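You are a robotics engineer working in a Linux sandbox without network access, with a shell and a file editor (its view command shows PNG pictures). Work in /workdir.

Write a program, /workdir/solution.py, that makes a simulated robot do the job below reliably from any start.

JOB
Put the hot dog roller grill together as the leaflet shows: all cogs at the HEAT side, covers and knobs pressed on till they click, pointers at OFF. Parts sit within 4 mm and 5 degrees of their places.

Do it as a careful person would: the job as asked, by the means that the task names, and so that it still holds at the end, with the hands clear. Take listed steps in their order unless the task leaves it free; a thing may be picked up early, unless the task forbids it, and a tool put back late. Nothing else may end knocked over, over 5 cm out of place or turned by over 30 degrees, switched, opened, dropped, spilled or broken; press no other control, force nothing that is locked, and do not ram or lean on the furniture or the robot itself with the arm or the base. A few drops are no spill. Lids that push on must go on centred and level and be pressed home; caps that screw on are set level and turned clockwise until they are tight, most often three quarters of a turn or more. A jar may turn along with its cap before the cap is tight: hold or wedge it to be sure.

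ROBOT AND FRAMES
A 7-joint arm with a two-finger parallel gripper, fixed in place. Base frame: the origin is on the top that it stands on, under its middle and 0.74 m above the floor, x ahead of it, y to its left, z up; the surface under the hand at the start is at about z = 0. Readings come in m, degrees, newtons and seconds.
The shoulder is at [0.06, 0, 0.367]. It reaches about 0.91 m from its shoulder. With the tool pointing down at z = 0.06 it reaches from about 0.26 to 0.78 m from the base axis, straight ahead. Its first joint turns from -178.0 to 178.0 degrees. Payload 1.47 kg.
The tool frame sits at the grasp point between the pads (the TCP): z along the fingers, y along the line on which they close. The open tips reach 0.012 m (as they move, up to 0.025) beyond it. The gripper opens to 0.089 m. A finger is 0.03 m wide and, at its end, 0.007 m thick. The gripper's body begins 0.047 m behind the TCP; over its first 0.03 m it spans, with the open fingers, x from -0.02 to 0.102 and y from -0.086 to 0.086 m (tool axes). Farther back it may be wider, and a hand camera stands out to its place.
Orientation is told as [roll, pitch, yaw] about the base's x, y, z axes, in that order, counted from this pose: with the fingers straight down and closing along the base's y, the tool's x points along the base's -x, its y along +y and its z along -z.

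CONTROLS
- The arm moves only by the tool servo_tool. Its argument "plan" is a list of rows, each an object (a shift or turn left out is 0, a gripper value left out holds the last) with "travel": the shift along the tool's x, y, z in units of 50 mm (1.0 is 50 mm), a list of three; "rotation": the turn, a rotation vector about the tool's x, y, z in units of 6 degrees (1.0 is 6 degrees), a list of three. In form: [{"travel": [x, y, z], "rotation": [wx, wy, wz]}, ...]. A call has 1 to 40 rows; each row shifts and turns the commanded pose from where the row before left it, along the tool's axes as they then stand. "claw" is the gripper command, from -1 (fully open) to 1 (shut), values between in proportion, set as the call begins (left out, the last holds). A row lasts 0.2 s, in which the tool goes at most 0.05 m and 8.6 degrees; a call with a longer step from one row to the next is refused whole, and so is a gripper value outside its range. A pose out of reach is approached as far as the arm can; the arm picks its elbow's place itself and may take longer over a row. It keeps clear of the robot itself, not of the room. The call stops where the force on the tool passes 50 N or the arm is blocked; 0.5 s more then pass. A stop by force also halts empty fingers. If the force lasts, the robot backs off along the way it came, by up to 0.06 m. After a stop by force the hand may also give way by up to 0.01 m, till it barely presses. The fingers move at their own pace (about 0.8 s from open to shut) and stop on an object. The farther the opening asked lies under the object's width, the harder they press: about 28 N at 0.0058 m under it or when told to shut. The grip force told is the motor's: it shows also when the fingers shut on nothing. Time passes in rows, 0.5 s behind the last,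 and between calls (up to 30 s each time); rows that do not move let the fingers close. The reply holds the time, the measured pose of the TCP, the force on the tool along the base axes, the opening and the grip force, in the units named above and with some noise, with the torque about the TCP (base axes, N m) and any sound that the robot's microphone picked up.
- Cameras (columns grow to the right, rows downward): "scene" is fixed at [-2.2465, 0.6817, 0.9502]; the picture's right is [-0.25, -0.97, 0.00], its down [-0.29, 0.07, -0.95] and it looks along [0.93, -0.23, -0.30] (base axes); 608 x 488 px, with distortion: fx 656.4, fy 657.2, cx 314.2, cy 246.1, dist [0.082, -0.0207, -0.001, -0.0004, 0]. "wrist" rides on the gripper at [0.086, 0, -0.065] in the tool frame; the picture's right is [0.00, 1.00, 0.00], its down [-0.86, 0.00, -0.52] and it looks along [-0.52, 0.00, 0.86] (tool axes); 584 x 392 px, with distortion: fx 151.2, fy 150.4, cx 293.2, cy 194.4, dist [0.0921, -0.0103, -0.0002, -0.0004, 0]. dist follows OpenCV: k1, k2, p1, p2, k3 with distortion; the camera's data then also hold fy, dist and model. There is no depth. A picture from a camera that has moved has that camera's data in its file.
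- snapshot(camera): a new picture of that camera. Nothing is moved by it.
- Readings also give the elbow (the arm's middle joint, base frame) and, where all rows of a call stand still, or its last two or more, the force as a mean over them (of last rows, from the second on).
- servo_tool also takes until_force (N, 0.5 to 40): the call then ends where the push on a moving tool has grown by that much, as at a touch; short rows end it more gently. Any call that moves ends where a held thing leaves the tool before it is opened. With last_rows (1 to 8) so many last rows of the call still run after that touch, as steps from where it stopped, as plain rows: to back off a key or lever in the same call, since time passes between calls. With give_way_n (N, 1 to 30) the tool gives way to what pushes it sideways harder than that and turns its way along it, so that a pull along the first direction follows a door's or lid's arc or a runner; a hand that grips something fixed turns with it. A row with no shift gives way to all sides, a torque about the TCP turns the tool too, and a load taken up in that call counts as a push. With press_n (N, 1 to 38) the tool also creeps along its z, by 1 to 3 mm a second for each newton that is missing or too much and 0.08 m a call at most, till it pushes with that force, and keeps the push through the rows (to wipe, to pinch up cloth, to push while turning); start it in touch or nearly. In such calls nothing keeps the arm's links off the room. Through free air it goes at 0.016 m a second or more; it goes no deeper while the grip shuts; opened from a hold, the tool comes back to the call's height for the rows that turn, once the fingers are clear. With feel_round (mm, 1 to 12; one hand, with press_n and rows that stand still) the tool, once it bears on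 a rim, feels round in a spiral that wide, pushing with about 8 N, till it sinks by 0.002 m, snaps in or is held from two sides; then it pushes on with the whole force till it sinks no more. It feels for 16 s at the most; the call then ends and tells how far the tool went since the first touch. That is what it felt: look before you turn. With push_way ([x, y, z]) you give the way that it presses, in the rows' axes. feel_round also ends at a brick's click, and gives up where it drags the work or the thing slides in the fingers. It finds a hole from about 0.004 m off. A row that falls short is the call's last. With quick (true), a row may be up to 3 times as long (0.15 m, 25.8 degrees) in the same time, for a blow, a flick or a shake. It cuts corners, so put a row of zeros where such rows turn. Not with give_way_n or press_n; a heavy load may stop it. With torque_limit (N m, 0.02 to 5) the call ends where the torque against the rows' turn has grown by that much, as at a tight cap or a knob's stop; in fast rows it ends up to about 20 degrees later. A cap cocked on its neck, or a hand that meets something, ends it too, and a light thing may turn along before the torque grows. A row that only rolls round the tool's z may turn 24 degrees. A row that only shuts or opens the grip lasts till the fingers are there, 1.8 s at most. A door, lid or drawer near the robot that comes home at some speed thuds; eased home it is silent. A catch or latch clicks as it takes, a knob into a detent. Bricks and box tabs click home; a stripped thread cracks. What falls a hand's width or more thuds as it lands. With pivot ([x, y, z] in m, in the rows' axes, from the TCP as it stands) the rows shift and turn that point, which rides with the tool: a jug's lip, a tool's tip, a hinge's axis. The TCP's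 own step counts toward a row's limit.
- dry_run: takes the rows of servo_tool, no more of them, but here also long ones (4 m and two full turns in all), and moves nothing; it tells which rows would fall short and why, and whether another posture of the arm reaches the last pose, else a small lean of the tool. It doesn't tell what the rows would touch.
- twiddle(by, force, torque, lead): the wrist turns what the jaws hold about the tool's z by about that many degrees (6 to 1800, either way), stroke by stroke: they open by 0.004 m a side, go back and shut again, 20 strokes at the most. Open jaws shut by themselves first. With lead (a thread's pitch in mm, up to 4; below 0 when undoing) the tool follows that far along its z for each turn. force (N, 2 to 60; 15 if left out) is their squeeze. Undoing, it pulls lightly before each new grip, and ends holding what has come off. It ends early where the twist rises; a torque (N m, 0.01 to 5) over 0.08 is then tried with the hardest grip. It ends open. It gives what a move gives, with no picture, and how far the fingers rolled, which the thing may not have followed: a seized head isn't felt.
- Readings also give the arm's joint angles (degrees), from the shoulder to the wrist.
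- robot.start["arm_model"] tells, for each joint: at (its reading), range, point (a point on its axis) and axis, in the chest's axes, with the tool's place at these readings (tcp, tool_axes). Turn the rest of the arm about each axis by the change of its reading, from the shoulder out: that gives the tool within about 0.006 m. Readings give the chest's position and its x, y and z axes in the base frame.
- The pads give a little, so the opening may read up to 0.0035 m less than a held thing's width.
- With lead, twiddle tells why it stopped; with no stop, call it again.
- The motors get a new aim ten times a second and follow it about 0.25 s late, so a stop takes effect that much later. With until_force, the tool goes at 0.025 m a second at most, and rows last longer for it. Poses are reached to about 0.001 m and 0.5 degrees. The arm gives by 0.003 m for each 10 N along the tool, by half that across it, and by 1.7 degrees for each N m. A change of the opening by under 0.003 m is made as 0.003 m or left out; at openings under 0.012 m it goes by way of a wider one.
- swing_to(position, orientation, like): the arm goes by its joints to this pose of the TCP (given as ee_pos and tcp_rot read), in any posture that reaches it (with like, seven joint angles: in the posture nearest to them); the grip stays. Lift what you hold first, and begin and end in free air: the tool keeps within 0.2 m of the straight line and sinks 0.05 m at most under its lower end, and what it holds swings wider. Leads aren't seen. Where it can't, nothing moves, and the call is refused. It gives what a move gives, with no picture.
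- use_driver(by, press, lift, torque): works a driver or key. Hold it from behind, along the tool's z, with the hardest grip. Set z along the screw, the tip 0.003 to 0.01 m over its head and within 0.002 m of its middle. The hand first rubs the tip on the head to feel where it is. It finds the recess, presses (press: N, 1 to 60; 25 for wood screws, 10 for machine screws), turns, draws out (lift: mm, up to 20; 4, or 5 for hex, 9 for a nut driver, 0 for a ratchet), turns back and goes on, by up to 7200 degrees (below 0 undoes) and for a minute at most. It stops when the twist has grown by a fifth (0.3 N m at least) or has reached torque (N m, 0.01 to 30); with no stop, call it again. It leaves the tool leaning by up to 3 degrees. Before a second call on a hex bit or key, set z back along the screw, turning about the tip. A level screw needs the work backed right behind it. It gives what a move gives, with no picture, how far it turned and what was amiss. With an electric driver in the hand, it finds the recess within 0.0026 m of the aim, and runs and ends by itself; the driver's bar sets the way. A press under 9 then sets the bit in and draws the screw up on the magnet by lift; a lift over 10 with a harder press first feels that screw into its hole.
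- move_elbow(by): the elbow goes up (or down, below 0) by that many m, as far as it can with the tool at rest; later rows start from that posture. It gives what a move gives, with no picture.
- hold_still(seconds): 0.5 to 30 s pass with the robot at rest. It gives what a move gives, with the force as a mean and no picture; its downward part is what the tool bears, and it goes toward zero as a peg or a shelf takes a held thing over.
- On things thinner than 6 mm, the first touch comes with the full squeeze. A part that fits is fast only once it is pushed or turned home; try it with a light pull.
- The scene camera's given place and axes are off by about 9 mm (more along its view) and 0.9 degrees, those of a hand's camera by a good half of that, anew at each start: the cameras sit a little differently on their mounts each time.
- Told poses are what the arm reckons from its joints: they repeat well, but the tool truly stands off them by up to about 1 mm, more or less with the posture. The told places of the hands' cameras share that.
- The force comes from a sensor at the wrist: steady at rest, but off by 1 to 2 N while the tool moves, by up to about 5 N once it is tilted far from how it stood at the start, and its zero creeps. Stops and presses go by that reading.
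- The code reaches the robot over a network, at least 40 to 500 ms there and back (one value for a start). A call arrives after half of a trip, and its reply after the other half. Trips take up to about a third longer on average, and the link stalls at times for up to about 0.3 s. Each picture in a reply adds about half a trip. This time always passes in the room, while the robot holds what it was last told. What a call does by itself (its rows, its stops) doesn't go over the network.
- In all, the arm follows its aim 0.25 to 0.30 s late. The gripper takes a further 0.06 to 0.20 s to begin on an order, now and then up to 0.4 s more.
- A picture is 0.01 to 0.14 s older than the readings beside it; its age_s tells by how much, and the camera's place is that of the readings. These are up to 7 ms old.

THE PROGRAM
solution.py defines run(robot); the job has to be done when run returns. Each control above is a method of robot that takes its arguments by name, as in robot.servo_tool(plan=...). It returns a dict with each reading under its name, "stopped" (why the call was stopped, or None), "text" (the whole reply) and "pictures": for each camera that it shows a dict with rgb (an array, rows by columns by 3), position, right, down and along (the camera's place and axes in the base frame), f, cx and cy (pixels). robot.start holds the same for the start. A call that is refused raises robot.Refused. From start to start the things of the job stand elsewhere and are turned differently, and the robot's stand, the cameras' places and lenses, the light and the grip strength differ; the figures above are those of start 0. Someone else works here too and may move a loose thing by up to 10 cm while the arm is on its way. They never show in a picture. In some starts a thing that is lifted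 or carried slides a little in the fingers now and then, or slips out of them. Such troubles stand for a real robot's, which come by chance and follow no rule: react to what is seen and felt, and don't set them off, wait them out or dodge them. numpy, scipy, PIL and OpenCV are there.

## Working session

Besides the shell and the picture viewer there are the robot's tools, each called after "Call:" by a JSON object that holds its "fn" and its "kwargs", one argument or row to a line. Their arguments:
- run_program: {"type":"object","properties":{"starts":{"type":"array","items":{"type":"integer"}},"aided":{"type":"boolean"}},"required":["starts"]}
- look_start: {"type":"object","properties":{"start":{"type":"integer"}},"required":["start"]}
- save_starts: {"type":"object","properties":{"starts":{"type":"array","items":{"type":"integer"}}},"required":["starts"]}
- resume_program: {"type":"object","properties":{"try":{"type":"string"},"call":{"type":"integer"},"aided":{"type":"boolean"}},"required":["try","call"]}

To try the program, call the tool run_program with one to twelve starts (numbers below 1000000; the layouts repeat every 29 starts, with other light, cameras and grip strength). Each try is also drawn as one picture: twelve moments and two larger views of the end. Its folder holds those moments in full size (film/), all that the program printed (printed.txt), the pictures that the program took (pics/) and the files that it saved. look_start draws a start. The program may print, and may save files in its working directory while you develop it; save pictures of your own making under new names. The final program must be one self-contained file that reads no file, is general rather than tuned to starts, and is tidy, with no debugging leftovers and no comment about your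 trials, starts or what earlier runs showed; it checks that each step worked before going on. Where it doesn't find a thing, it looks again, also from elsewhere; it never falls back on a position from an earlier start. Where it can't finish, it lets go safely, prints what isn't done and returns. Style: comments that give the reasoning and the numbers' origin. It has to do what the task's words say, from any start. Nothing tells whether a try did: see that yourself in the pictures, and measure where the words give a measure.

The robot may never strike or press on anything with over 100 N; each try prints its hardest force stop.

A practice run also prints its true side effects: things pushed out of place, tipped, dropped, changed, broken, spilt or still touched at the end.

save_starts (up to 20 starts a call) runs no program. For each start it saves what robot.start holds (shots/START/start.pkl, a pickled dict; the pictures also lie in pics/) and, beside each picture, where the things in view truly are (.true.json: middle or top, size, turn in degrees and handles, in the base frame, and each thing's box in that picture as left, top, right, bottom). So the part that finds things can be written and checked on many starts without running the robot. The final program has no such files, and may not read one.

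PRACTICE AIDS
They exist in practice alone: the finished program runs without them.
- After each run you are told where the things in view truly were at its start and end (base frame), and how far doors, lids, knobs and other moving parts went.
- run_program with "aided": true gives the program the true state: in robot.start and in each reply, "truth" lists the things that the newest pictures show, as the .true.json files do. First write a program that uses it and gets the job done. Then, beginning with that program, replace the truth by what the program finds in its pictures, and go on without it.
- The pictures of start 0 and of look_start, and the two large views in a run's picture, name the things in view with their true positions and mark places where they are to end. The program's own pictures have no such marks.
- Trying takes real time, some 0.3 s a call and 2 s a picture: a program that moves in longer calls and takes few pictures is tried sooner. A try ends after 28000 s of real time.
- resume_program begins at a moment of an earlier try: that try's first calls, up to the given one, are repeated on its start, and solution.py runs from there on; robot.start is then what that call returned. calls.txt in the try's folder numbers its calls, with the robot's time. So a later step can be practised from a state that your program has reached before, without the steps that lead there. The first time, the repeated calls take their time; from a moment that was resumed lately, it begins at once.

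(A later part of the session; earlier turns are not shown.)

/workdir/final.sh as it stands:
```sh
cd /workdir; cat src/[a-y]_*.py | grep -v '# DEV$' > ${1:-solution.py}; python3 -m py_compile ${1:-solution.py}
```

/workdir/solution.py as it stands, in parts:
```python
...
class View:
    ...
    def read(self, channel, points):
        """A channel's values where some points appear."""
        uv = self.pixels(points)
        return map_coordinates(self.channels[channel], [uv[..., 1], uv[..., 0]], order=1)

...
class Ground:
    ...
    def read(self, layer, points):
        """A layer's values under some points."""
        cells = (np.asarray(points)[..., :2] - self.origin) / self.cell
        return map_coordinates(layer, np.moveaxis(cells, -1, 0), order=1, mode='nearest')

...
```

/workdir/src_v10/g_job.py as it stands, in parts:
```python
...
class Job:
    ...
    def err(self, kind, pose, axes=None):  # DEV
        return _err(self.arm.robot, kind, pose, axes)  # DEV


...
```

```bash
cd /workdir && sed -n 1775,2322p solution.py
```

```text
        ends = np.cumsum([len(leg) for leg in legs]) - 1
        way = ([at_height(poses[i], low) for i in [0, *ends[ends < k], k]]
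               + [at_height(poses[i], high) for i in [k, *ends[ends > k]]])
        at = apply(poses, load)
        travel = np.linalg.norm(np.diff(at, axis=0), axis=-1).mean(1)
        under = room.ground.read(heights, at[1:]).mean(1) - heights.min()
        # A stretch counts twice when it is high, and nearly seven times over the grill's walls.
        yield 5 * np.sum(travel * (1 + 60 * under + (np.arange(len(travel)) >= k))), way


# ---------------------------------------------------------------- the job

# The leaflet's steps in their order, with each part's pose on the grill.
STEPS = ([(PAN, frame(0, 0.03, 0.05))]
         + [(ROLLER, frame(0.0004, y * MM, 0.086)) for y in (102, 66, 30, -6, -42)]
         + [(COVER, frame(x, 0.03, 0.1, 90)) for x in (-0.12, 0.12)]
         + [(KNOB, frame(x, -0.108, 0.0504, 90)) for x in (-0.085, 0.085)])


class Job:
    """The steps, and what is done when one of them goes wrong."""

    def __init__(self, robot):
        self.arm = Arm(robot)
        self.room = None
        self.held = None        # (kind, its pose in the tool's frame)
        self.view = None        # the latest one
        self.focus = None       # where to look first if something goes wrong
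        self.lost = None        # where a part was lost last
        self.rejected = None    # the pose of the last part that did not pass its check
        self.grill_refound = False      # since the last part went in
        self.surveys = 0

    @property
    def wanted(self):
        """The kinds of the parts that aren't in yet."""
        return [kind for kind, _ in STEPS[len(self.room.placed) if self.room else 0:]]

    def missing(self, kind):
        """Whether fewer parts of a kind are known than are still needed."""
        return len(self.room.lying(kind)) < self.wanted.count(kind)

    # ------------------------------------------------------------ looking

    def look(self):
        self.view = self.arm.look()
        return self.view

    def look_from(self, pose):
        """A view from high up, before the room is known."""
        self.arm.glide(pose)
        self.arm.servo(pose)
        return self.look()

    def views_from(self, poses):
        """The views from those of some poses that the hand gets to."""
        for pose in poses:
            with contextlib.suppress(Trouble):
                self.travel(pose)
                yield self.look()

    def begin(self, attempt):
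        """Find the grill, calibrate the camera on it, and map the table. The hand stays over the
        leaflet's 27 cm until it is near the grill. Each attempt looks from other bearings."""
        arm = self.arm
        arm.mount[:] = np.eye(4)
        arm.servo(at_height(arm.aim, 0.4))
        bearing = polar(arm.aim)[1] + (0, 40, -40)[attempt]
        views = [self.look_from(hand_pose(0.36, bearing, 0.4, 0, 10))]
        bearing = polar(spot_grill(views))[1] + 8 * attempt
        views += [self.look_from(hand_pose(0.42, bearing + by, 0.36, 0, 20)) for by in (45, -45, 0)]
        grill, share = find_grill(views[-1], spot_grill(views), 60, range(0, 360, 30))
        if share > 0.55:
            r, bearing = polar(grill)
            close = [self.look_from(hand_pose(max(r, 0.28), bearing, 0.24, roll))
                     for roll in (-100, 0, 100)]
            grill, share = calibrate(close, views, grill)
        if share < 0.7:
            raise Trouble('the grill is not to be seen')
        self.room = Room(views + close, grill)
        self.room.take_stock(views + close, self.wanted)

    def survey(self, around=None, fallen=False):
        """Look over the table in reach, or round a pose, from other places each time. A fallen
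        part is also looked for on top of other things."""
        room = self.room
        points = np.dstack([room.ground.points[..., :2], room.heights()])[::8, ::8].reshape(-1, 3)
        # Parts are moved by up to 10 cm, and roll about as far when they fall.
        middle, reach, height, count = ((SHOULDER, 0.86, 0.28, 6) if around is None
                                        else (around[:3, 3], 0.2, 0.22, 4))
        points = points[(distance(points, *room.table) < 0)
                        & (np.linalg.norm((points - middle)[:, :2], axis=1) < reach)]
        self.surveys += 1
        poses = vantages(room, self.view, points, height, count, self.surveys)
        views = list(self.views_from(poses))
        kind, goal = STEPS[len(room.placed)]
        strays = room.stray(views, kind, goal, middle) if fallen and self.missing(kind) else ()
        room.take_stock(views, self.wanted, middle, reach + 0.1, strays)

    def refind_grill(self):
        """It stands loose, so it may have been moved. What is within one view's error is left."""
        room = self.room
        r, bearing = polar(room.grill)
        self.travel(hand_pose(max(r, 0.28), bearing, 0.28))
        view, screens = self.look(), room.fitted()
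        grill, share = fit([view], grill_edges, room.grill, (3, 3, 0, 0, 0, 1), (4, 3, 2), screens)
        if share < 0.8:
            found, better = find_grill(view, room.grill, 110, (-30, 0, 30))
            if better > share + 0.1:
                grill = fit([view], grill_edges, at_height(found, 0), (5, 5, 0, 0, 0, 1))[0]
        if not within(grill, room.grill, 0.002, 0.7):
            room.grill = grill
        self.grill_refound = True

    def local_grill(self, view):
        """The grill as a close view shows it; a part in that view shares its errors."""
        room = self.room
        screens = room.fitted()
        if self.held:
            screens.append((view.tool @ self.held[1], self.held[0].bulk))
        grill, share = fit([view], grill_edges, room.grill, (1, 1, 0.5, 0, 0, 0.2), screens=screens)
        shown = sum(len(P) for _, P, _ in visible_edges(view, grill_edges, room.grill, screens))
        if share > 0.45:
            return grill
        # A single edge, of up to 70 points, may just be lost in a shadow.
        if shown > 70 and not self.grill_refound:
            raise Trouble('the grill is not where it was')
        return room.grill

    def refind(self, kind, pose, views):
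        """Settle a loose part's pose, in place, on close views; whoever else works here may have
        moved it. One that lies on other things keeps its pose unless the views are clear."""
        plain = on_table(kind, pose)
        screens = self.room.screens() if plain else []
        found, share = locate(kind, views, pose, screens)
        if share > (kind.likely - 0.1 if plain else 0.7):
            pose[:] = kind.refine(found, views, screens)
        elif plain:
            self.give_up(pose)
        return share

    def give_up(self, pose):
        """Strike a part off the list."""
        self.room.forget(pose)
        self.room.mirages.append(pose)
        raise Trouble('it is not where it was seen')

    def measure_grip(self, view):
        """See how the part sits in the fingers, in which it may slide."""
        kind, grip = self.held
        pose, share = kind.in_hand(view, view.tool @ grip, self.room.screens() + self.room.fitted())
        if share > 0.4:
            self.held = kind, inv(view.tool) @ pose

    # ------------------------------------------------------------ moving

    def load(self, sag=True):
        """Points through what the hand holds, in the tool's frame."""
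        if not self.held:
            return np.zeros((0, 3))
        kind, grip = self.held
        return apply(grip, filled(kind.bulk - np.outer([sag, 0], [0, 0, kind.sag]), 0.02))

    def way_out(self, points):
        """Where to go up from; what lies under the stand's plate is drawn out first."""
        start = self.arm.aim
        ways = [(0, start)]
        for yaw, length in itertools.product(range(0, 360, 45), (0.02, 0.05, 0.08, 0.11)):
            way = frame(yaw=heading(start[:, 0]) + yaw)[:3, 0]
            ways.append((3 + 30 * length, shifted(start, way * length)))
        best, least = start, np.inf
        for cost, T in sorted(ways, key=first):
            if cost < least:
                poses = np.vstack([sweep(start, T)[1:], sweep(T, aloft(T))])
                cost += min(strains(aloft(T))[self.arm.flipped], 20)
                cost += crowding(self.room, poses, points, 0.008)
                if cost < least:
                    best, least = T, cost
        return best

    def travel(self, target):
        """Go to a pose, in the posture that suits it; a change of posture counts 1."""
        arm = self.arm
        costs = strains(target)
        if costs[not arm.flipped] + 1 < costs[arm.flipped]:
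            points = np.vstack([hand_points(round(arm.gap, 3)), self.load(), [[0, 0, TIP]]])
            entry = best_gate(self.room, arm.aim if arm.flipped else target, points)
            if self.held and not arm.flipped:
                # Lower down, the gate's lean would line up joints 5 and 7.
                self.go(moved(at_height(arm.aim, entry[2, 3]), *stance(entry)[[0, 1, 3]]))
            self.go(entry)
            arm.flip_wrist()
        self.go(target)

    def go(self, target):
        """Leave and arrive upright. Low down, the last stretch ends at a touch."""
        arm, room = self.arm, self.room
        hand = hand_points(round(arm.gap, 3))
        start = self.way_out(np.vstack([hand, self.load(sag=False)]))
        if start is not arm.aim:
            arm.servo(start, 0.01)
        # The tips stand 8 mm beyond the hand's points.
        points = np.vstack([hand, self.load(), [[0, 0, TIP]]])
        routes = list(high_routes(start, target))
        if self.held and not arm.flipped:
            routes += low_routes(room, start, target, points, self.load())
        way = best_route(room, routes, points, arm.flipped)
        for pose in way:
            length, angle = apart(arm.aim, pose)
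            if angle > 1 or np.hypot(*(pose - arm.aim)[:2, 3]) > 0.005:
                arm.glide(pose)
            elif length > 0.0005:
                arm.servo(pose, 0.02 if self.held else 0.03)
        if arm.aim[2, 3] > target[2, 3] + 0.002:
            arm.servo(target, 0.005, until_force=8)
        else:
            arm.servo(target)
        if not within(arm.tool, target, 0.005, 2):
            raise Trouble('the arm met something')

    def touch(self, target, depth=0.006):
        """Bring the shut fingers down onto something that should be at a tool pose, or at most
        some depth lower. Returns how much higher it is. 3 N are just over the force's error
        in motion, and the pads and the arm give by 1 mm under them."""
        self.arm.servo(raised(target, -depth), 0.002, until_force=3)
        return self.arm.tool[2, 3] - target[2, 3] + 0.001

    # ------------------------------------------------------------ picking

    def sound(self, pose):
        """Feel how high a roller under the hand lies. In the cradle it looks much as it does
        on the table, 10 mm lower."""
        arm, over = self.arm, self.arm.aim
        along = np.clip((over - pose)[:2, 3] @ pose[:2, 0], -0.07, 0.07)
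        target = fingertip(over, apply(pose, [along, 0, 0]) + [0, 0, ROLLER.top])
        arm.fingers(0)
        arm.servo(raised(target, 0.025))
        high = self.touch(target, 0.018)
        arm.servo(over)
        if high < -0.015:
            self.give_up(pose)
        pose[2, 3] += high

    def approach(self, kind, pose, plan, again=True):
        """Go over a part and see exactly how it lies, from 10 cm and then from 3.5 cm over its
        grasp. Returns the move that plan makes of that."""
        arm = self.arm
        self.focus = pose
        self.travel(raised(pose @ plan(pose).grasp, 0.1))
        views = [self.look()]
        share = self.refind(kind, pose, views)
        if kind is ROLLER:
            self.sound(pose)
        move = plan(pose)
        arm.fingers(0 if move.how == 'drag' else kind.opening)
        if not within(arm.aim, raised(pose @ move.grasp, 0.1), 0.03, 20):
            self.travel(raised(pose @ move.grasp, 0.1))
        arm.servo(raised(pose @ move.grasp, 0.035))
        before = pose.copy()
        # If it has been moved since the first view, only half of the edges agree.
        moved_on = self.refind(kind, pose, [self.look()] + views) < 0.65 * share
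        turned = apart(before, pose)[1] > 25
        if again and (moved_on or turned):
            return self.approach(kind, pose, plan, again=False)
        if turned:
            raise Trouble('it is not clear how it lies')
        arm.servo(raised(pose @ move.grasp, 0.03))
        return move

    def take(self, kind, pose, grasp):
        """Grip a part and lift it. Until that has worked, the grasp counts as a failure."""
        arm, room = self.arm, self.room
        target = pose @ grasp
        room.forget(pose)
        room.note_support(kind, pose)
        room.failures.append(target)
        arm.servo(target, 0.005, until_force=5)
        if apart(arm.tool, target)[0] > 0.003:
            raise Trouble('the fingers met something')
        arm.fingers(0)
        if abs(arm.gap - kind.span(grasp)) > 0.003:     # more than the pads give
            room.mirages.append(pose)
            arm.fingers(kind.opening)
            raise Trouble('the fingers missed it')
        room.failures.pop()
        arm.width = kind.span(grasp)
        # The fingers have centred the part between them.
        self.held = kind, inv(grasp) @ frame(z=target[2, 3] - arm.tool[2, 3])
        arm.servo(raised(arm.aim, 0.02), 0.005)
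        self.measure_grip(self.look())

    def drag(self, pose, move):
        """Slide a part over the table. 4 N let the pads' rubber take it along."""
        arm = self.arm
        self.room.failures.append(pose @ move.grasp)    # for the case that it stays put
        self.touch(pose @ move.grasp)
        arm.servo(shifted(arm.aim, (move.end - pose)[:3, 3]), 0.006,
                  press_n=4, push_way=arm.down, give_way_n=10)
        arm.servo(raised(arm.aim, 0.045))
        pose[:] = move.end

    # ------------------------------------------------------------ putting in

    def let_go(self):
        """Open just enough, and rise until the tips are over the part."""
        self.arm.fingers(self.held[0].release)
        self.held = None
        self.arm.servo(raised(self.arm.aim, 0.045), 0.01)

    def park(self, spot):
        """Set the held part down on the table."""
        kind, grip = self.held
        self.focus = spot
        # Should the way there fail, the next try takes another spot.
        self.room.failures.append(spot @ inv(grip))
        self.travel(raised(spot @ inv(grip), 0.035))
        self.room.failures.pop()
        self.arm.servo(raised(spot @ inv(grip), -0.012), 0.002, until_force=4)
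        self.let_go()
        self.room.loose.append((kind, spot))

    def flip(self, spot):
        """Turn the held cover over."""
        up, down = somersault(spot)
        for pose in up:
            self.arm.servo(pose, 0.02)
        for pose in down:
            self.arm.servo(pose, 0.006)
        self.let_go()
        self.room.loose.append((COVER, spot))

    def lower_in(self, end):
        """Lower the held part onto its place until it bears 6 N, giving way to the sides so that
        pins, slots and guides can lead it."""
        arm, room = self.arm, self.room
        kind = self.held[0]

        def place(grill):
            return grill @ end @ inv(self.held[1])

        self.focus = room.grill
        self.travel(raised(place(room.grill), kind.hover + 0.003))
        # A roller has the least play, 3 mm along its axis.
        for shift in (0, 1.2, -1.2):
            if shift:
                arm.servo(raised(place(room.grill), kind.hover + 0.003))
            view = self.look()
            self.measure_grip(view)
            grill = self.local_grill(view)
            target = shifted(place(grill), (grill @ end)[:3, 0] * shift * MM)
            arm.servo(raised(target, kind.hover))
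            arm.clicked = False
            arm.servo(raised(target, -0.005), 0.002, until_force=6, give_way_n=2)
            if not arm.state['stopped']:
                raise Trouble('nothing bears it at its place')
            if arm.tool[2, 3] - target[2, 3] < kind.seated:
                return
        room.failures.append(target)
        raise Trouble('it does not go in')

    def press_home(self, forces):
        """Press no harder than the click needs."""
        for force in forces:
            if not self.arm.clicked:
                self.arm.press(force)

    def feel(self, kind, goal, ways):
        """Press on a part's top with the shut fingers. Returns how much too high it is."""
        arm, room = self.arm, self.room
        top = apply(room.grill @ goal, [0, 0, kind.top])
        target = min((fingertip(room.grill @ end @ grasp, top) for _, grasp, end in ways),
                     key=lambda T: stand(room, T, 0))
        arm.fingers(0)
        self.travel(raised(target, 0.025))
        high = self.touch(target)
        if kind.clicks and high < 0.004:
            self.press_home((18, 26, 34))
        arm.servo(raised(arm.aim, 0.03))
        return high

    def inspect(self, kind, goal):
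        """A part's place on the grill and its pose there, as seen from above the spot where it
        was let go or else from two others."""
        room = self.room
        marks = apply(room.grill @ goal, corners(kind.bulk))
        poses = [aloft(self.arm.aim)] + vantages(room, self.view, marks, 0.19, 2, self.surveys)
        for view in self.views_from(poses):
            with contextlib.suppress(Trouble):
                place = self.local_grill(view) @ goal
                pose = kind.as_fitted(view, place, room.fitted())
                if pose is not None:
                    return place, pose
        raise Trouble('it is not in its place')

    def put_in(self, goal, end, ways):
        """Fit the held part; end is the likeness of its goal that suits the grasp."""
        kind = self.held[0]
        self.lower_in(end)
        if kind.clicks:
            # Knobs click by 18 N and covers by 24; from 28 on they slide in the fingers.
            self.press_home((14, 20, 26))
        self.let_go()
        self.check(kind, goal, ways)

    def check(self, kind, goal, ways):
        """Tick off a part that is right in its place. One that isn't counts as loose again."""
        arm, room = self.arm, self.room
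        place, pose = self.inspect(kind, goal)
        # The job's 4 mm and 5 degrees, less what a view may be off.
        good = down = within(pose, place, 0.003, 3.3)
        if good and kind.clicks and not arm.clicked:
            down = abs(self.feel(kind, goal, ways)) < 0.003
            good = arm.clicked
        elif good and kind is ROLLER:
            # An axle may hang on a block, 14 mm up.
            good = abs(self.feel(kind, goal, ways)) < 0.003
        if good:
            room.placed.append((kind, goal))
            arm.clicked = self.grill_refound = False
            return
        room.loose.append((kind, pose))
        self.rejected = pose
        if kind is COVER and down:
            # A cover that has fallen onto its back looks the same, but does not click.
            self.turn_over(pose)

    # ------------------------------------------------------------ the steps

    def set_aside(self):
        """Set the held part down at one of the nearest free spots, or else right where it is."""
        arm, room = self.arm, self.room
        kind, grip = self.held
        spots = (spot for spot in free_spots(room, kind, arm.tool @ grip)
                 if stand(room, raised(spot, 0.01) @ inv(grip), kind.release) < 8)
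        for spot in itertools.islice(spots, 3):
            try:
                return self.park(spot)
            except Trouble:
                if not (self.held and arm.width):
                    raise
        arm.servo(at_height(arm.aim, 0.02), 0.004, until_force=4)
        self.focus = self.lost = arm.tool @ grip
        room.loose.append((kind, self.lost))
        room.failures.append(arm.aim)
        self.let_go()

    def recover(self, kind):
        """Get the hand free and up, and look until all parts of a kind are accounted for."""
        arm, room = self.arm, self.room
        at_grill = fallen = self.focus is room.grill
        if self.held and arm.width:
            self.set_aside()
        elif self.held:
            self.focus = self.lost = frame(*kind.middle(arm.tool @ self.held[1]))
            self.held, fallen = None, True
            arm.fingers(0)
        if at_grill:
            self.refind_grill()
        # First near by, then all over, then on top of things where one was lost.
        last = room.grill if self.lost is None else self.lost
        for around, fallen in ((self.focus, fallen), (None, False), (last, True)):
            self.survey(around, fallen and around is not None)
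            if not self.missing(kind):
                break

    def handle(self, kind, pose, plan):
        """Make the move that plan has for a part; for 'fit', as far as taking it."""
        move = self.approach(kind, pose, plan)
        if move.how == 'drag':
            self.drag(pose, move)
        else:
            self.take(kind, pose, move.grasp)
        if move.how == 'park':
            self.park(move.end)
        elif move.how == 'flip':
            self.flip(move.end)
        return move

    def turn_over(self, pose):
        """Lay a cover that is on its back the right way up."""
        for _ in range(3):
            move = self.handle(COVER, pose, functools.partial(way_over, self.room))
            pose = move.end
            if move.how == 'flip':
                break

    def step(self):
        """One move toward fitting the next part."""
        room, self.focus = self.room, None
        kind, goal = STEPS[len(room.placed)]
        ways = ways_in(room, kind, goal)
        if not ways:
            raise Trouble('the hand cannot get to its place')
        if not room.lying(kind):
            raise Trouble('it is not to be seen')
        # One that lies on the grill or on top of others is in the way, so it goes first.
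        pose = min(room.lying(kind), key=lambda T: (-max(kind.middle(T)[2], 0.026),
                                                    best_way(room, kind, T, ways)[0]))
        if pose is not self.rejected and any(within(pose @ like, room.grill @ goal, 0.004, 4)
                                             for like in kind.likenesses):
            # It was in its place when something else went wrong, or it has fallen there.
            _, grasp, end = ways[0]
            self.focus = room.grill
            self.travel(aloft(room.grill @ end @ grasp))
            room.forget(pose)
            return self.check(kind, goal, ways)
        move = self.handle(kind, pose, functools.partial(next_move, room, kind, ways=ways))
        if move.how == 'fit':
            self.put_in(goal, move.end, ways)

    def work(self):
        """Go through the steps; a part is given up after 12 moves that didn't fit it."""
        troubled, tries = False, collections.Counter()
        while self.wanted and tries[len(self.wanted)] < (12 if self.room else 3):
            kind = self.wanted[0]
            tries[len(self.wanted)] += 1
            try:
                if not self.room:
                    self.begin(tries[len(STEPS)] - 1)
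                elif troubled:
                    self.recover(kind)
                troubled = False
                self.step()
            except (Trouble, self.arm.robot.Refused, ValueError) as trouble:
                # A fit raises ValueError where a picture gives it nothing to go on.
                print(f'Trouble with the {kind.name}: {trouble}.')
                troubled = True

    def retire(self):
        """Let go of what is held, and lift the hand clear."""
        arm = self.arm
        with contextlib.suppress(Trouble, arm.robot.Refused):
            if self.held and arm.width:
                self.set_aside()
        with contextlib.suppress(Trouble, arm.robot.Refused):
            self.held = None
            if self.room:
                r, bearing = polar(arm.aim)
                self.travel(hand_pose(np.clip(r, 0.3, 0.55), bearing, 0.24))



def run(robot):
    job = Job(robot)
    job.work()
    job.retire()
    if job.wanted:
        print('Not done:', ', '.join(kind.name for kind in job.wanted))
```

```bash
cd /workdir && tail -22 src/g_job.py | cat -A | cut -c1-110; grep -n "# DEV" src/*.py | cut -c1-160
```

```text
        with contextlib.suppress(Trouble, arm.robot.Refused):$
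            if self.held and arm.width:$
                self.set_aside()$
        with contextlib.suppress(Trouble, arm.robot.Refused):$
            self.held = None$
            if self.room:$
                r, bearing = polar(arm.aim)$
                self.travel(hand_pose(np.clip(r, 0.3, 0.55), bearing, 0.24))$
$
    def err(self, kind, pose, axes=None):  # DEV$
        return _err(self.arm.robot, kind, pose, axes)  # DEV$
$
$
def run(robot):$
    job = Job(robot)$
    job.work()$
    job.retire()$
    if job.wanted:$
        print('Not done:', ', '.join(kind.name for kind in job.wanted))$
    if job.room:  # DEV$
        job.travel(hand_pose(max(polar(job.room.grill)[0], 0.3), polar(job.room.grill)[1], 0.24))  # DEV$
        _final(job)  # DEV$
src/c_models.py:383:        print('    fitted', round(share, 2), np.round(self.turns(found, [view], screens), 1))  # DEV
src/e_room.py:168:        print('    strays', [(_f(kind.middle(p), 0, 1000), round(float(sh), 2), int(self.is_taken(kind, p))) for p, sh in found[:5]])  # DEV
src/e_room.py:189:            for p, sh in found: print('    stock', kind.name, p[:3, 3].round(3), round(heading(p[:, 0])), round(sh, 2))  # DEV
src/g_job.py:65:        print('first', share)  # DEV
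src/g_job.py:71:            print('grill', grill[:2, 3].round(4), round(heading(grill[:, 0]), 1), round(share, 2), (arm.mount[:3, 3] / MM).round(1), Rotation.fr
src/g_job.py:72:            _pk.dump((grill, arm.mount), open('cal.pkl', 'wb'))  # DEV
src/g_job.py:90:        print('  survey', around is None, [tuple(float(x) for x in stance(T)[[0, 1, 3]].round(2)) for T in poses])  # DEV
src/g_job.py:103:        print('  refind grill', ((inv(room.grill) @ grill)[:3, 3] / MM).round(1), round(share, 2))  # DEV
src/g_job.py:120:        print('  local grill', ((inv(room.grill) @ grill)[:3, 3] / MM).round(1), round(heading((inv(room.grill) @ grill)[:, 0]), 2), round(shar
src/g_job.py:134:        print('  refind', ((inv(pose) @ found)[:3, 3] / MM).round(1), round(heading((inv(pose) @ found)[:, 0]), 1), round(found[2, 2], 1), roun
src/g_job.py:151:        new = inv(view.tool) @ pose  # DEV
src/g_job.py:152:        print('  grip', ((new[:3, 3] - grip[:3, 3]) / MM).round(1), Rotation.from_matrix(new[:3, :3] @ grip[:3, :3].T).as_rotvec(degrees=True).
src/g_job.py:202:            print('  draw out', ((start - arm.aim)[:3, 3] / MM).round())  # DEV
src/g_job.py:210:        if self.held: print('  route', way and [(float(round(polar(T)[0], 2)), round(polar(T)[1]), round(T[2, 3] / MM)) for T in way])  # DEV
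src/g_job.py:243:        print('  sounded', round(high / MM, 1), self.err(ROLLER, raised(pose, high)))  # DEV
src/g_job.py:259:        print('  plan', move.how, _f(stance(pose @ move.grasp), 2), _f(stance((self.room.grill if move.how == 'fit' else BASE) @ move.end @ mov
src/g_job.py:359:            print('  touch at', ((inv(grill) @ arm.tool - inv(grill) @ target)[:3, 3] / MM).round(1), round(apart(arm.tool, target)[1], 1))  # 
src/g_job.py:385:        if abs(high) > 0.0015 or kind.clicks: print('  felt', round(high / MM, 1), arm.clicked)  # DEV
src/g_job.py:416:        print('  RESULT', kind.name, arm.clicked, ((inv(place) @ pose)[:3, 3] / MM).round(1), round(heading((inv(place) @ pose)[:, 0]), 1), sel
src/g_job.py:462:            _drop(self)  # DEV
src/g_job.py:526:            print('==', kind.name, 11 - len(self.wanted))  # DEV
src/g_job.py:537:                if isinstance(trouble, ValueError): print('EXC', __import__('traceback').format_exc())  # DEV
src/g_job.py:552:    def err(self, kind, pose, axes=None):  # DEV
src/g_job.py:553:        return _err(self.arm.robot, kind, pose, axes)  # DEV
src/g_job.py:562:    if job.room:  # DEV
src/g_job.py:563:        job.travel(hand_pose(max(polar(job.room.grill)[0], 0.3), polar(job.room.grill)[1], 0.24))  # DEV
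src/g_job.py:564:        _final(job)  # DEV
```

```bash
cd /workdir && python3 - <<'E'
p='src/g_job.py'
s=open(p).read()
s=s.replace("0.24))\n\n    def err(self","0.24))\n    # DEV\n    def err(self")
open(p,'w').write(s)
E
sh final.sh && tail -14 solution.py && python3 -m pyflakes solution.py 2>&1 | head
```

```text
                self.set_aside()
        with contextlib.suppress(Trouble, arm.robot.Refused):
            self.held = None
            if self.room:
                r, bearing = polar(arm.aim)
                self.travel(hand_pose(np.clip(r, 0.3, 0.55), bearing, 0.24))


def run(robot):
    job = Job(robot)
    job.work()
    job.retire()
    if job.wanted:
        print('Not done:', ', '.join(kind.name for kind in job.wanted))
python3.13: No module named pyflakes
```

Call:
{"fn": "run_program", "kwargs": {
  "starts": [256,257,258,259,260,261,262,263,264,265,266,267],
  "aided": false
}}

```text
start 256: the program ran to its end; ended at 1196 s after 627 calls; force stops 0; side effects: none; picture: runs/053_start256/film.png
truly, at the start (base frame, m): roller grill middle [0.393, 0.031, 0.055], turned -136.0 degrees; drip pan middle [0.533, -0.218, 0.009], turned -34.0 degrees; roller middle [0.112, 0.308, 0.024], turned 55.0 degrees; roller middle [0.151, 0.28, 0.024], turned -125.0 degrees; roller middle [0.189, 0.253, 0.024], turned 55.0 degrees; roller middle [0.227, 0.226, 0.024], turned 55.0 degrees; roller middle [0.266, 0.198, 0.024], turned -125.0 degrees; bearing cover middle [0.662, -0.153, 0.008], turned 49.0 degrees; control knob middle [0.592, -0.353, 0.01], turned -132.0 degrees; bearing cover middle [0.82, -0.048, 0.008], turned -131.0 degrees; control knob middle [0.68, -0.312, 0.01], turned -177.0 degrees; grill leaflet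 middle [0.6, 0.206, 0.133], turned -47.0 degrees; drying cradle middle [0.189, 0.253, 0.012], turned -35.0 degrees
truly, at the end (base frame, m): roller grill middle [0.393, 0.031, 0.055], turned -136.0 degrees; drip pan middle [0.415, 0.01, 0.059], turned 45.0 degrees; roller middle [0.44, -0.016, 0.086], turned -136.0 degrees; roller middle [0.414, 0.009, 0.086], turned -136.0 degrees; roller middle [0.364, 0.061, 0.086], turned -135.0 degrees; roller middle [0.389, 0.035, 0.086], turned -136.0 degrees; roller middle [0.465, -0.042, 0.086], turned -136.0 degrees; bearing cover middle [0.5, 0.094, 0.108], turned 45.0 degrees; control knob middle [0.379, 0.168, 0.06], turned -135.0 degrees; bearing cover middle [0.329, -0.074, 0.108], turned 44.0 degrees; control knob middle [0.257, 0.049, 0.06], turned -134.0 degrees; grill leaflet middle [0.6, 0.206, 0.133], turned -47.0 degrees; drying cradle middle [0.193, 0.252, 0.012], turned -34.0 degrees
Trouble with the drip pan: it is not to be seen.
Trouble with the roller: it slipped out of the fingers.
Trouble with the roller: the fingers met something.
Trouble with the roller: the fingers met something.
Trouble with the roller: the fingers met something.
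Trouble with the roller: it does not sit in the fingers as it should.
Trouble with the control knob: it is not where it was seen.
Trouble with the control knob: it slipped out of the fingers.

start 257: the program ran to its end; ended at 717 s after 386 calls; force stops 0; side effects: none; picture: runs/053_start257/film.png
truly, at the start (base frame, m): roller grill middle [0.392, 0.018, 0.055], turned -43.0 degrees; drip pan middle [0.572, -0.257, 0.009], turned -145.0 degrees; roller middle [0.157, 0.351, 0.024], turned 23.0 degrees; roller middle [0.175, 0.307, 0.024], turned -157.0 degrees; roller middle [0.194, 0.265, 0.024], turned 23.0 degrees; roller middle [0.212, 0.221, 0.024], turned 23.0 degrees; roller middle [0.231, 0.177, 0.024], turned -157.0 degrees; bearing cover middle [0.661, -0.129, 0.008], turned -127.0 degrees; control knob middle [0.668, -0.375, 0.01], turned 157.0 degrees; bearing cover middle [0.829, -0.029, 0.008], turned 48.0 degrees; control knob middle [0.786, -0.289, 0.01], turned -1.0 degrees; grill leaflet middle [0.607, 0.22, 0.133], turned -45.0 degrees; drying cradle middle [0.194, 0.264, 0.012], turned -67.0 degrees
truly, at the end (base frame, m): roller grill middle [0.391, 0.018, 0.055], turned -43.0 degrees; drip pan middle [0.412, 0.04, 0.059], turned -133.0 degrees; roller middle [0.461, 0.093, 0.086], turned -43.0 degrees; roller middle [0.363, -0.013, 0.086], turned -43.0 degrees; roller middle [0.388, 0.013, 0.086], turned -43.0 degrees; roller middle [0.412, 0.04, 0.086], turned -43.0 degrees; roller middle [0.438, 0.065, 0.086], turned -43.0 degrees; bearing cover middle [0.324, 0.122, 0.108], turned -43.0 degrees; control knob middle [0.256, -0.003, 0.06], turned -41.0 degrees; bearing cover middle [0.5,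 -0.042, 0.108], turned 137.0 degrees; control knob middle [0.38, -0.119, 0.06], turned -43.0 degrees; grill leaflet middle [0.607, 0.22, 0.133], turned -45.0 degrees

start 258: the program ran to its end; ended at 953 s after 501 calls; force stops 0; side effects: none; picture: runs/053_start258/film.png
truly, at the start (base frame, m): roller grill middle [0.276, -0.19, 0.055], turned -84.0 degrees; drip pan middle [0.126, -0.464, 0.009], turned -6.0 degrees; roller middle [0.384, 0.245, 0.024], turned -18.0 degrees; roller middle [0.369, 0.199, 0.024], turned 162.0 degrees; roller middle [0.355, 0.156, 0.024], turned -18.0 degrees; roller middle [0.341, 0.111, 0.024], turned -18.0 degrees; roller middle [0.326, 0.065, 0.024], turned 162.0 degrees; bearing cover middle [0.332, -0.507, 0.008], turned 1.0 degrees; control knob middle [0.162, -0.667, 0.01], turned 0.0 degrees; bearing cover middle [0.427, -0.47, 0.008], turned -26.0 degrees; control knob middle [0.399, -0.675, 0.01], turned -7.0 degrees; grill leaflet middle [0.599, -0.212, 0.133], turned -89.0 degrees
truly, at the end (base frame, m): roller grill middle [0.276, -0.19, 0.055], turned -84.0 degrees; drip pan middle [0.307, -0.187, 0.059], turned 6.0 degrees; roller middle [0.377, -0.178, 0.086], turned -84.0 degrees; roller middle [0.27, -0.191, 0.086], turned -84.0 degrees; roller middle [0.306, -0.187, 0.086], turned -84.0 degrees; roller middle [0.342, -0.182, 0.086], turned -84.0 degrees; roller middle [0.234, -0.196, 0.086], turned -84.0 degrees; bearing cover middle [0.293, -0.067, 0.108], turned 96.0 degrees; control knob middle [0.159, -0.117, 0.06], turned -83.0 degrees; bearing cover middle [0.319, -0.306, 0.108], turned 96.0 degrees; control knob middle [0.178, -0.286, 0.06], turned -84.0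 degrees; grill leaflet middle [0.599, -0.212, 0.133], turned -89.0 degrees
Trouble with the bearing cover: it slipped out of the fingers.
Trouble with the control knob: it is not where it was seen.

start 259: the program ran to its end; ended at 1263 s after 601 calls; force stops 0; side effects: none; picture: runs/053_start259/film.png
truly, at the start (base frame, m): roller grill middle [0.277, -0.2, 0.055], turned -92.0 degrees; drip pan middle [0.227, -0.454, 0.009], turned -94.0 degrees; roller middle [0.327, 0.197, 0.024], turned -26.0 degrees; roller middle [0.306, 0.154, 0.024], turned 154.0 degrees; roller middle [0.285, 0.113, 0.024], turned -26.0 degrees; roller middle [0.265, 0.07, 0.024], turned -26.0 degrees; roller middle [0.244, 0.027, 0.024], turned 154.0 degrees; bearing cover middle [0.355, -0.491, 0.008], turned -2.0 degrees; control knob middle [0.056, -0.5, 0.01], turned -150.0 degrees; bearing cover middle [0.412, -0.465, 0.008], turned 0.0 degrees; control knob middle [0.317, -0.656, 0.01], turned -115.0 degrees; grill leaflet middle [0.544, -0.176, 0.133], turned -89.0 degrees
truly, at the end (base frame, m): roller grill middle [0.277, -0.2, 0.055], turned -92.0 degrees; drip pan middle [0.307, -0.202, 0.059], turned -91.0 degrees; roller middle [0.379, -0.204, 0.086], turned -92.0 degrees; roller middle [0.343, -0.203, 0.086], turned -92.0 degrees; roller middle [0.307, -0.202, 0.086], turned -92.0 degrees; roller middle [0.271, -0.2, 0.086], turned -92.0 degrees; roller middle [0.235, -0.199, 0.086], turned -92.0 degrees; bearing cover middle [0.311, -0.081, 0.108], turned 88.0 degrees; control knob middle [0.172, -0.112, 0.06], turned -91.0 degrees; bearing cover middle [0.303, -0.321, 0.108], turned 88.0 degrees; control knob middle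 [0.166, -0.282, 0.06], turned -92.0 degrees; grill leaflet middle [0.544, -0.176, 0.133], turned -89.0 degrees
Trouble with the drip pan: it slipped out of the fingers.
Trouble with the roller: it slipped out of the fingers.
Trouble with the roller: it slipped out of the fingers.
Trouble with the bearing cover: it slipped out of the fingers.
Trouble with the bearing cover: it slipped out of the fingers.

start 260: the program ran to its end; ended at 787 s after 393 calls; force stops 0; side effects: none; picture: runs/053_start260/film.png
truly, at the start (base frame, m): roller grill middle [0.278, -0.262, 0.055], turned -91.0 degrees; drip pan middle [0.214, -0.561, 0.009], turned -11.0 degrees; roller middle [0.269, 0.113, 0.024], turned 1.0 degrees; roller middle [0.27, 0.065, 0.024], turned -179.0 degrees; roller middle [0.271, 0.019, 0.024], turned 1.0 degrees; roller middle [0.272, -0.028, 0.024], turned 1.0 degrees; roller middle [0.273, -0.076, 0.024], turned -179.0 degrees; bearing cover middle [0.359, -0.566, 0.008], turned 0.0 degrees; control knob middle [-0.019, -0.662, 0.01], turned 14.0 degrees; bearing cover middle [0.412, -0.565, 0.008], turned 0.0 degrees; control knob middle [0.327, -0.739, 0.01], turned 164.0 degrees
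truly, at the end (base frame, m): roller grill middle [0.278, -0.262, 0.055], turned -91.0 degrees; drip pan middle [0.308, -0.263, 0.059], turned -1.0 degrees; roller middle [0.38, -0.265, 0.086], turned -91.0 degrees; roller middle [0.272, -0.263, 0.086], turned -91.0 degrees; roller middle [0.309, -0.263, 0.086], turned -91.0 degrees; roller middle [0.344, -0.264, 0.086], turned -91.0 degrees; roller middle [0.235, -0.262, 0.086], turned -91.0 degrees; bearing cover middle [0.311, -0.143, 0.108], turned 89.0 degrees; control knob middle [0.172, -0.174, 0.06], turned -92.0 degrees; bearing cover middle [0.305, -0.383, 0.108], turned 89.0 degrees; control knob middle [0.168, -0.344, 0.06], turned -90.0 degrees; grill leaflet middle [0.542, -0.367, 0.133], turned -90.0 degrees; drying cradle middle [0.271, 0.02, 0.012], turned -89.0 degrees
Trouble with the bearing cover: it is not where it was seen.

start 261: the program ran to its end; ended at 686 s after 394 calls; force stops 0; side effects: none; picture: runs/053_start261/film.png
truly, at the start (base frame, m): roller grill middle [0.408, 0.031, 0.055], turned -42.0 degrees; drip pan middle [0.491, -0.246, 0.009], turned 132.0 degrees; roller middle [0.187, 0.366, 0.024], turned 33.0 degrees; roller middle [0.213, 0.326, 0.024], turned -147.0 degrees; roller middle [0.238, 0.288, 0.024], turned 33.0 degrees; roller middle [0.264, 0.249, 0.024], turned 33.0 degrees; roller middle [0.29, 0.208, 0.024], turned -147.0 degrees; bearing cover middle [0.728, -0.168, 0.008], turned 76.0 degrees; control knob middle [0.627, -0.308, 0.01], turned 84.0 degrees; bearing cover middle [0.836, -0.081, 0.008], turned -142.0 degrees; control knob middle [0.576, -0.38, 0.01], turned -129.0 degrees; grill leaflet middle [0.616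, 0.22, 0.133], turned -45.0 degrees
truly, at the end (base frame, m): roller grill middle [0.408, 0.031, 0.055], turned -42.0 degrees; drip pan middle [0.428, 0.053, 0.059], turned 138.0 degrees; roller middle [0.477, 0.107, 0.086], turned -42.0 degrees; roller middle [0.406, 0.026, 0.086], turned -42.0 degrees; roller middle [0.429, 0.053, 0.086], turned -42.0 degrees; roller middle [0.453, 0.08, 0.086], turned -42.0 degrees; roller middle [0.381, -0.001, 0.086], turned -42.0 degrees; bearing cover middle [0.339, 0.134, 0.108], turned 138.0 degrees; control knob middle [0.273, 0.008, 0.06], turned -42.0 degrees; bearing cover middle [0.518, -0.027, 0.108], turned 138.0 degrees; control knob middle [0.399, -0.106, 0.06], turned -43.0 degrees; grill leaflet middle [0.616, 0.22, 0.133], turned -45.0 degrees
Trouble with the bearing cover: it is not where it was seen.

start 262: the program ran to its end; ended at 895 s after 449 calls; force stops 0; side effects: none; picture: runs/053_start262/film.png
truly, at the start (base frame, m): roller grill middle [0.27, -0.219, 0.055], turned -86.0 degrees; drip pan middle [0.166, -0.487, 0.009], turned -120.0 degrees; roller middle [0.292, 0.185, 0.024], turned -14.0 degrees; roller middle [0.281, 0.138, 0.024], turned 166.0 degrees; roller middle [0.27, 0.093, 0.024], turned -14.0 degrees; roller middle [0.259, 0.048, 0.024], turned -14.0 degrees; roller middle [0.248, 0.001, 0.024], turned 166.0 degrees; bearing cover middle [0.361, -0.506, 0.008], turned -3.0 degrees; control knob middle [0.202, -0.69, 0.01], turned 106.0 degrees; bearing cover middle [0.433, -0.532, 0.008], turned -6.0 degrees; control knob middle [0.387, -0.692, 0.01], turned -138.0 degrees
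truly, at the end (base frame, m): roller grill middle [0.27, -0.22, 0.055], turned -86.0 degrees; drip pan middle [0.3, -0.218, 0.059], turned -86.0 degrees; roller middle [0.229, -0.222, 0.086], turned -86.0 degrees; roller middle [0.372, -0.214, 0.086], turned -86.0 degrees; roller middle [0.336, -0.215, 0.086], turned -86.0 degrees; roller middle [0.301, -0.219, 0.086], turned -86.0 degrees; roller middle [0.264, -0.221, 0.086], turned -86.0 degrees; bearing cover middle [0.292, -0.098, 0.108], turned 94.0 degrees; control knob middle [0.157, -0.142, 0.06], turned -86.0 degrees; bearing cover middle [0.308, -0.337, 0.108], turned 94.0 degrees; control knob middle [0.168, -0.311, 0.06], turned -86.0 degrees; grill leaflet middle [0.537, -0.183, 0.133], turned -91.0 degrees
Trouble with the roller: it is not to be seen.
Trouble with the control knob: it slipped out of the fingers.

start 263: the program ran to its end; ended at 717 s after 371 calls; force stops 0; side effects: none; picture: runs/053_start263/film.png
truly, at the start (base frame, m): roller grill middle [0.45, -0.018, 0.055], turned -50.0 degrees; drip pan middle [0.644, -0.462, 0.009], turned -163.0 degrees; roller middle [0.171, 0.296, 0.024], turned 43.0 degrees; roller middle [0.203, 0.26, 0.024], turned -137.0 degrees; roller middle [0.234, 0.227, 0.024], turned 43.0 degrees; roller middle [0.266, 0.192, 0.024], turned 43.0 degrees; roller middle [0.298, 0.157, 0.024], turned -137.0 degrees; bearing cover middle [0.709, -0.143, 0.008], turned 47.0 degrees; control knob middle [0.605, -0.302, 0.01], turned -51.0 degrees; bearing cover middle [0.758, -0.109, 0.008], turned 46.0 degrees; control knob middle [0.796, -0.264, 0.01], turned -114.0 degrees; grill leaflet middle [0.65, 0.185, 0.133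], turned -45.0 degrees
truly, at the end (base frame, m): roller grill middle [0.45, -0.018, 0.055], turned -50.0 degrees; drip pan middle [0.474, 0.002, 0.059], turned 130.0 degrees; roller middle [0.528, 0.048, 0.086], turned -50.0 degrees; roller middle [0.447, -0.023, 0.086], turned -50.0 degrees; roller middle [0.419, -0.045, 0.086], turned -50.0 degrees; roller middle [0.473, 0.002, 0.086], turned -50.0 degrees; roller middle [0.502, 0.024, 0.086], turned -50.0 degrees; bearing cover middle [0.396, 0.093, 0.108], turned 130.0 degrees; control knob middle [0.313, -0.023, 0.06], turned -50.0 degrees; bearing cover middle [0.55, -0.09, 0.108], turned -50.0 degrees; control knob middle [0.423, -0.153, 0.06], turned -49.0 degrees; grill leaflet middle [0.65, 0.185, 0.133], turned -45.0 degrees

start 264: the program ran to its end; ended at 999 s after 480 calls; force stops 0; side effects: none; picture: runs/053_start264/film.png
truly, at the start (base frame, m): roller grill middle [0.264, -0.27, 0.055], turned -94.0 degrees; drip pan middle [0.147, -0.557, 0.009], turned 67.0 degrees; roller middle [0.27, 0.156, 0.024], turned -4.0 degrees; roller middle [0.266, 0.108, 0.024], turned 176.0 degrees; roller middle [0.263, 0.062, 0.024], turned -4.0 degrees; roller middle [0.259, 0.015, 0.024], turned -4.0 degrees; roller middle [0.255, -0.033, 0.024], turned 176.0 degrees; bearing cover middle [0.333, -0.539, 0.008], turned -6.0 degrees; control knob middle [0.159, -0.715, 0.01], turned 94.0 degrees; bearing cover middle [0.528, -0.604, 0.008], turned 16.0 degrees; control knob middle [0.242, -0.734, 0.01], turned -130.0 degrees; grill leaflet middle [0.544, -0.233, 0.133], turned -92.0 degrees
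truly, at the end (base frame, m): roller grill middle [0.264, -0.27, 0.055], turned -94.0 degrees; drip pan middle [0.294, -0.272, 0.059], turned 86.0 degrees; roller middle [0.366, -0.279, 0.086], turned -94.0 degrees; roller middle [0.33, -0.276, 0.086], turned -94.0 degrees; roller middle [0.294, -0.273, 0.086], turned -94.0 degrees; roller middle [0.258, -0.271, 0.086], turned -94.0 degrees; roller middle [0.222, -0.268, 0.086], turned -94.0 degrees; bearing cover middle [0.303, -0.153, 0.108], turned 86.0 degrees; control knob middle [0.162, -0.177, 0.06], turned -96.0 degrees; bearing cover middle [0.285, -0.392, 0.108], turned 86.0 degrees; control knob middle [0.15, -0.347, 0.06], turned -95.0 degrees; grill leaflet middle [0.544, -0.233, 0.133], turned -92.0 degrees
Trouble with the bearing cover: it is not where it was seen.

start 265: the program ran to its end; ended at 666 s after 395 calls; force stops 0; side effects: none; picture: runs/053_start265/film.png
truly, at the start (base frame, m): roller grill middle [0.284, 0.113, 0.055], turned -95.0 degrees; drip pan middle [0.215, -0.16, 0.009], turned 27.0 degrees; roller middle [0.327, 0.523, 0.024], turned -23.0 degrees; roller middle [0.308, 0.479, 0.024], turned 157.0 degrees; roller middle [0.29, 0.437, 0.024], turned -23.0 degrees; roller middle [0.272, 0.393, 0.024], turned -23.0 degrees; roller middle [0.254, 0.349, 0.024], turned 157.0 degrees; bearing cover middle [0.381, -0.2, 0.008], turned 1.0 degrees; control knob middle [0.217, -0.333, 0.01], turned -112.0 degrees; bearing cover middle [0.529, -0.216, 0.008], turned -156.0 degrees; control knob middle [0.341, -0.388, 0.01], turned -117.0 degrees; drying cradle middle [0.29, 0.436, 0.012], turned -113.0 degrees
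truly, at the end (base frame, m): roller grill middle [0.284, 0.113, 0.055], turned -95.0 degrees; drip pan middle [0.315, 0.111, 0.059], turned 85.0 degrees; roller middle [0.314, 0.109, 0.086], turned -95.0 degrees; roller middle [0.242, 0.115, 0.086], turned -95.0 degrees; roller middle [0.279, 0.112, 0.086], turned -95.0 degrees; roller middle [0.35, 0.106, 0.086], turned -95.0 degrees; roller middle [0.386, 0.103, 0.086], turned -95.0 degrees; bearing cover middle [0.303, -0.01, 0.108], turned 85.0 degrees; control knob middle [0.169, 0.038, 0.06], turned -95.0 degrees; bearing cover middle [0.325, 0.229, 0.108], turned -95.0 degrees; control knob middle [0.184, 0.207, 0.06], turned -96.0 degrees; grill leaflet middle [0.568, 0.13, 0.133], turned -97.0 degrees; drying cradle middle [0.291, 0.438, 0.012], turned -113.0 degrees

start 266: the program ran to its end; ended at 699 s after 384 calls; force stops 0; side effects: none; picture: runs/053_start266/film.png
truly, at the start (base frame, m): roller grill middle [0.31, -0.095, 0.055], turned -87.0 degrees; drip pan middle [0.27, -0.34, 0.009], turned -90.0 degrees; roller middle [0.215, 0.339, 0.024], turned 16.0 degrees; roller middle [0.228, 0.293, 0.024], turned -164.0 degrees; roller middle [0.241, 0.248, 0.024], turned 16.0 degrees; roller middle [0.254, 0.203, 0.024], turned 16.0 degrees; roller middle [0.267, 0.157, 0.024], turned -164.0 degrees; bearing cover middle [0.395, -0.373, 0.008], turned 2.0 degrees; bearing cover middle [0.487, -0.409, 0.008], turned 21.0 degrees; control knob middle [0.331, -0.508, 0.01], turned -144.0 degrees; grill leaflet middle [0.592, -0.08, 0.133], turned -90.0 degrees; drying cradle middle [0.241, 0.248, 0.012], turned -74.0 degrees
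truly, at the end (base frame, m): roller grill middle [0.31, -0.096, 0.055], turned -87.0 degrees; drip pan middle [0.34, -0.095, 0.059], turned -87.0 degrees; roller middle [0.304, -0.096, 0.086], turned -87.0 degrees; roller middle [0.268, -0.097, 0.086], turned -87.0 degrees; roller middle [0.341, -0.095, 0.086], turned -87.0 degrees; roller middle [0.376, -0.092, 0.086], turned -87.0 degrees; roller middle [0.412, -0.092, 0.086], turned -87.0 degrees; bearing cover middle [0.346, -0.214, 0.108], turned 93.0 degrees; control knob middle [0.198, -0.016, 0.06], turned -87.0 degrees; bearing cover middle [0.334, 0.026, 0.108], turned 93.0 degrees; control knob middle [0.206, -0.186, 0.06], turned -87.0 degrees; grill leaflet middle [0.592, -0.08, 0.133], turned -90.0 degrees

start 267: the program ran to its end; ended at 748 s after 435 calls; force stops 0; side effects: none; picture: runs/053_start267/film.png
truly, at the start (base frame, m): roller grill middle [0.286, 0.023, 0.055], turned -84.0 degrees; drip pan middle [0.139, -0.254, 0.009], turned -102.0 degrees; roller middle [0.294, 0.409, 0.024], turned 2.0 degrees; roller middle [0.296, 0.361, 0.024], turned -178.0 degrees; roller middle [0.298, 0.315, 0.024], turned 2.0 degrees; roller middle [0.3, 0.268, 0.024], turned 2.0 degrees; roller middle [0.302, 0.22, 0.024], turned -178.0 degrees; bearing cover middle [0.322, -0.25, 0.008], turned -26.0 degrees; bearing cover middle [0.453, -0.322, 0.008], turned 23.0 degrees; control knob middle [0.357, -0.466, 0.01], turned 8.0 degrees; grill leaflet middle [0.58, 0.074, 0.133], turned -86.0 degrees; drying cradle middle [0.298, 0.314, 0.012], turned -88.0 degrees
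truly, at the end (base frame, m): roller grill middle [0.286, 0.023, 0.055], turned -84.0 degrees; drip pan middle [0.315, 0.025, 0.059], turned -84.0 degrees; roller middle [0.387, 0.035, 0.086], turned -84.0 degrees; roller middle [0.352, 0.029, 0.086], turned -84.0 degrees; roller middle [0.316, 0.026, 0.086], turned -84.0 degrees; roller middle [0.281, 0.022, 0.086], turned -84.0 degrees; roller middle [0.244, 0.018, 0.086], turned -83.0 degrees; bearing cover middle [0.329, -0.093, 0.108], turned 97.0 degrees; control knob middle [0.169, 0.095, 0.06], turned -83.0 degrees; bearing cover middle [0.302, 0.146, 0.108], turned 96.0 degrees; control knob middle [0.188, -0.074, 0.06], turned -84.0 degrees; grill leaflet middle [0.58, 0.074, 0.133], turned -86.0 degrees
Trouble with the drip pan: it is not to be seen.
```

```bash
cd /workdir && ls runs/053_start256 && ls runs/053_start256/film && ls runs/053_start256/pics | wc -l && head -5 runs/053_start256/calls.txt && cat runs/053_start256/printed.txt
```

```text
calls.txt
film
film.png
pics
printed.txt
solution.py
00_0s.png
01_65s.png
02_89s.png
03_141s.png
04_205s.png
05_283s.png
06_353s.png
07_528s.png
08_725s.png
09_939s.png
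10_1058s.png
11_1196s.png
226
1 1.8 s servo_tool
2 3.9 s swing_to
3 6.4 s swing_to
4 7.7 s servo_tool
5 7.9 s snapshot
Trouble with the drip pan: it is not to be seen.
Trouble with the roller: it slipped out of the fingers.
Trouble with the roller: the fingers met something.
Trouble with the roller: the fingers met something.
Trouble with the roller: the fingers met something.
Trouble with the roller: it does not sit in the fingers as it should.
Trouble with the control knob: it is not where it was seen.
Trouble with the control knob: it slipped out of the fingers.
```

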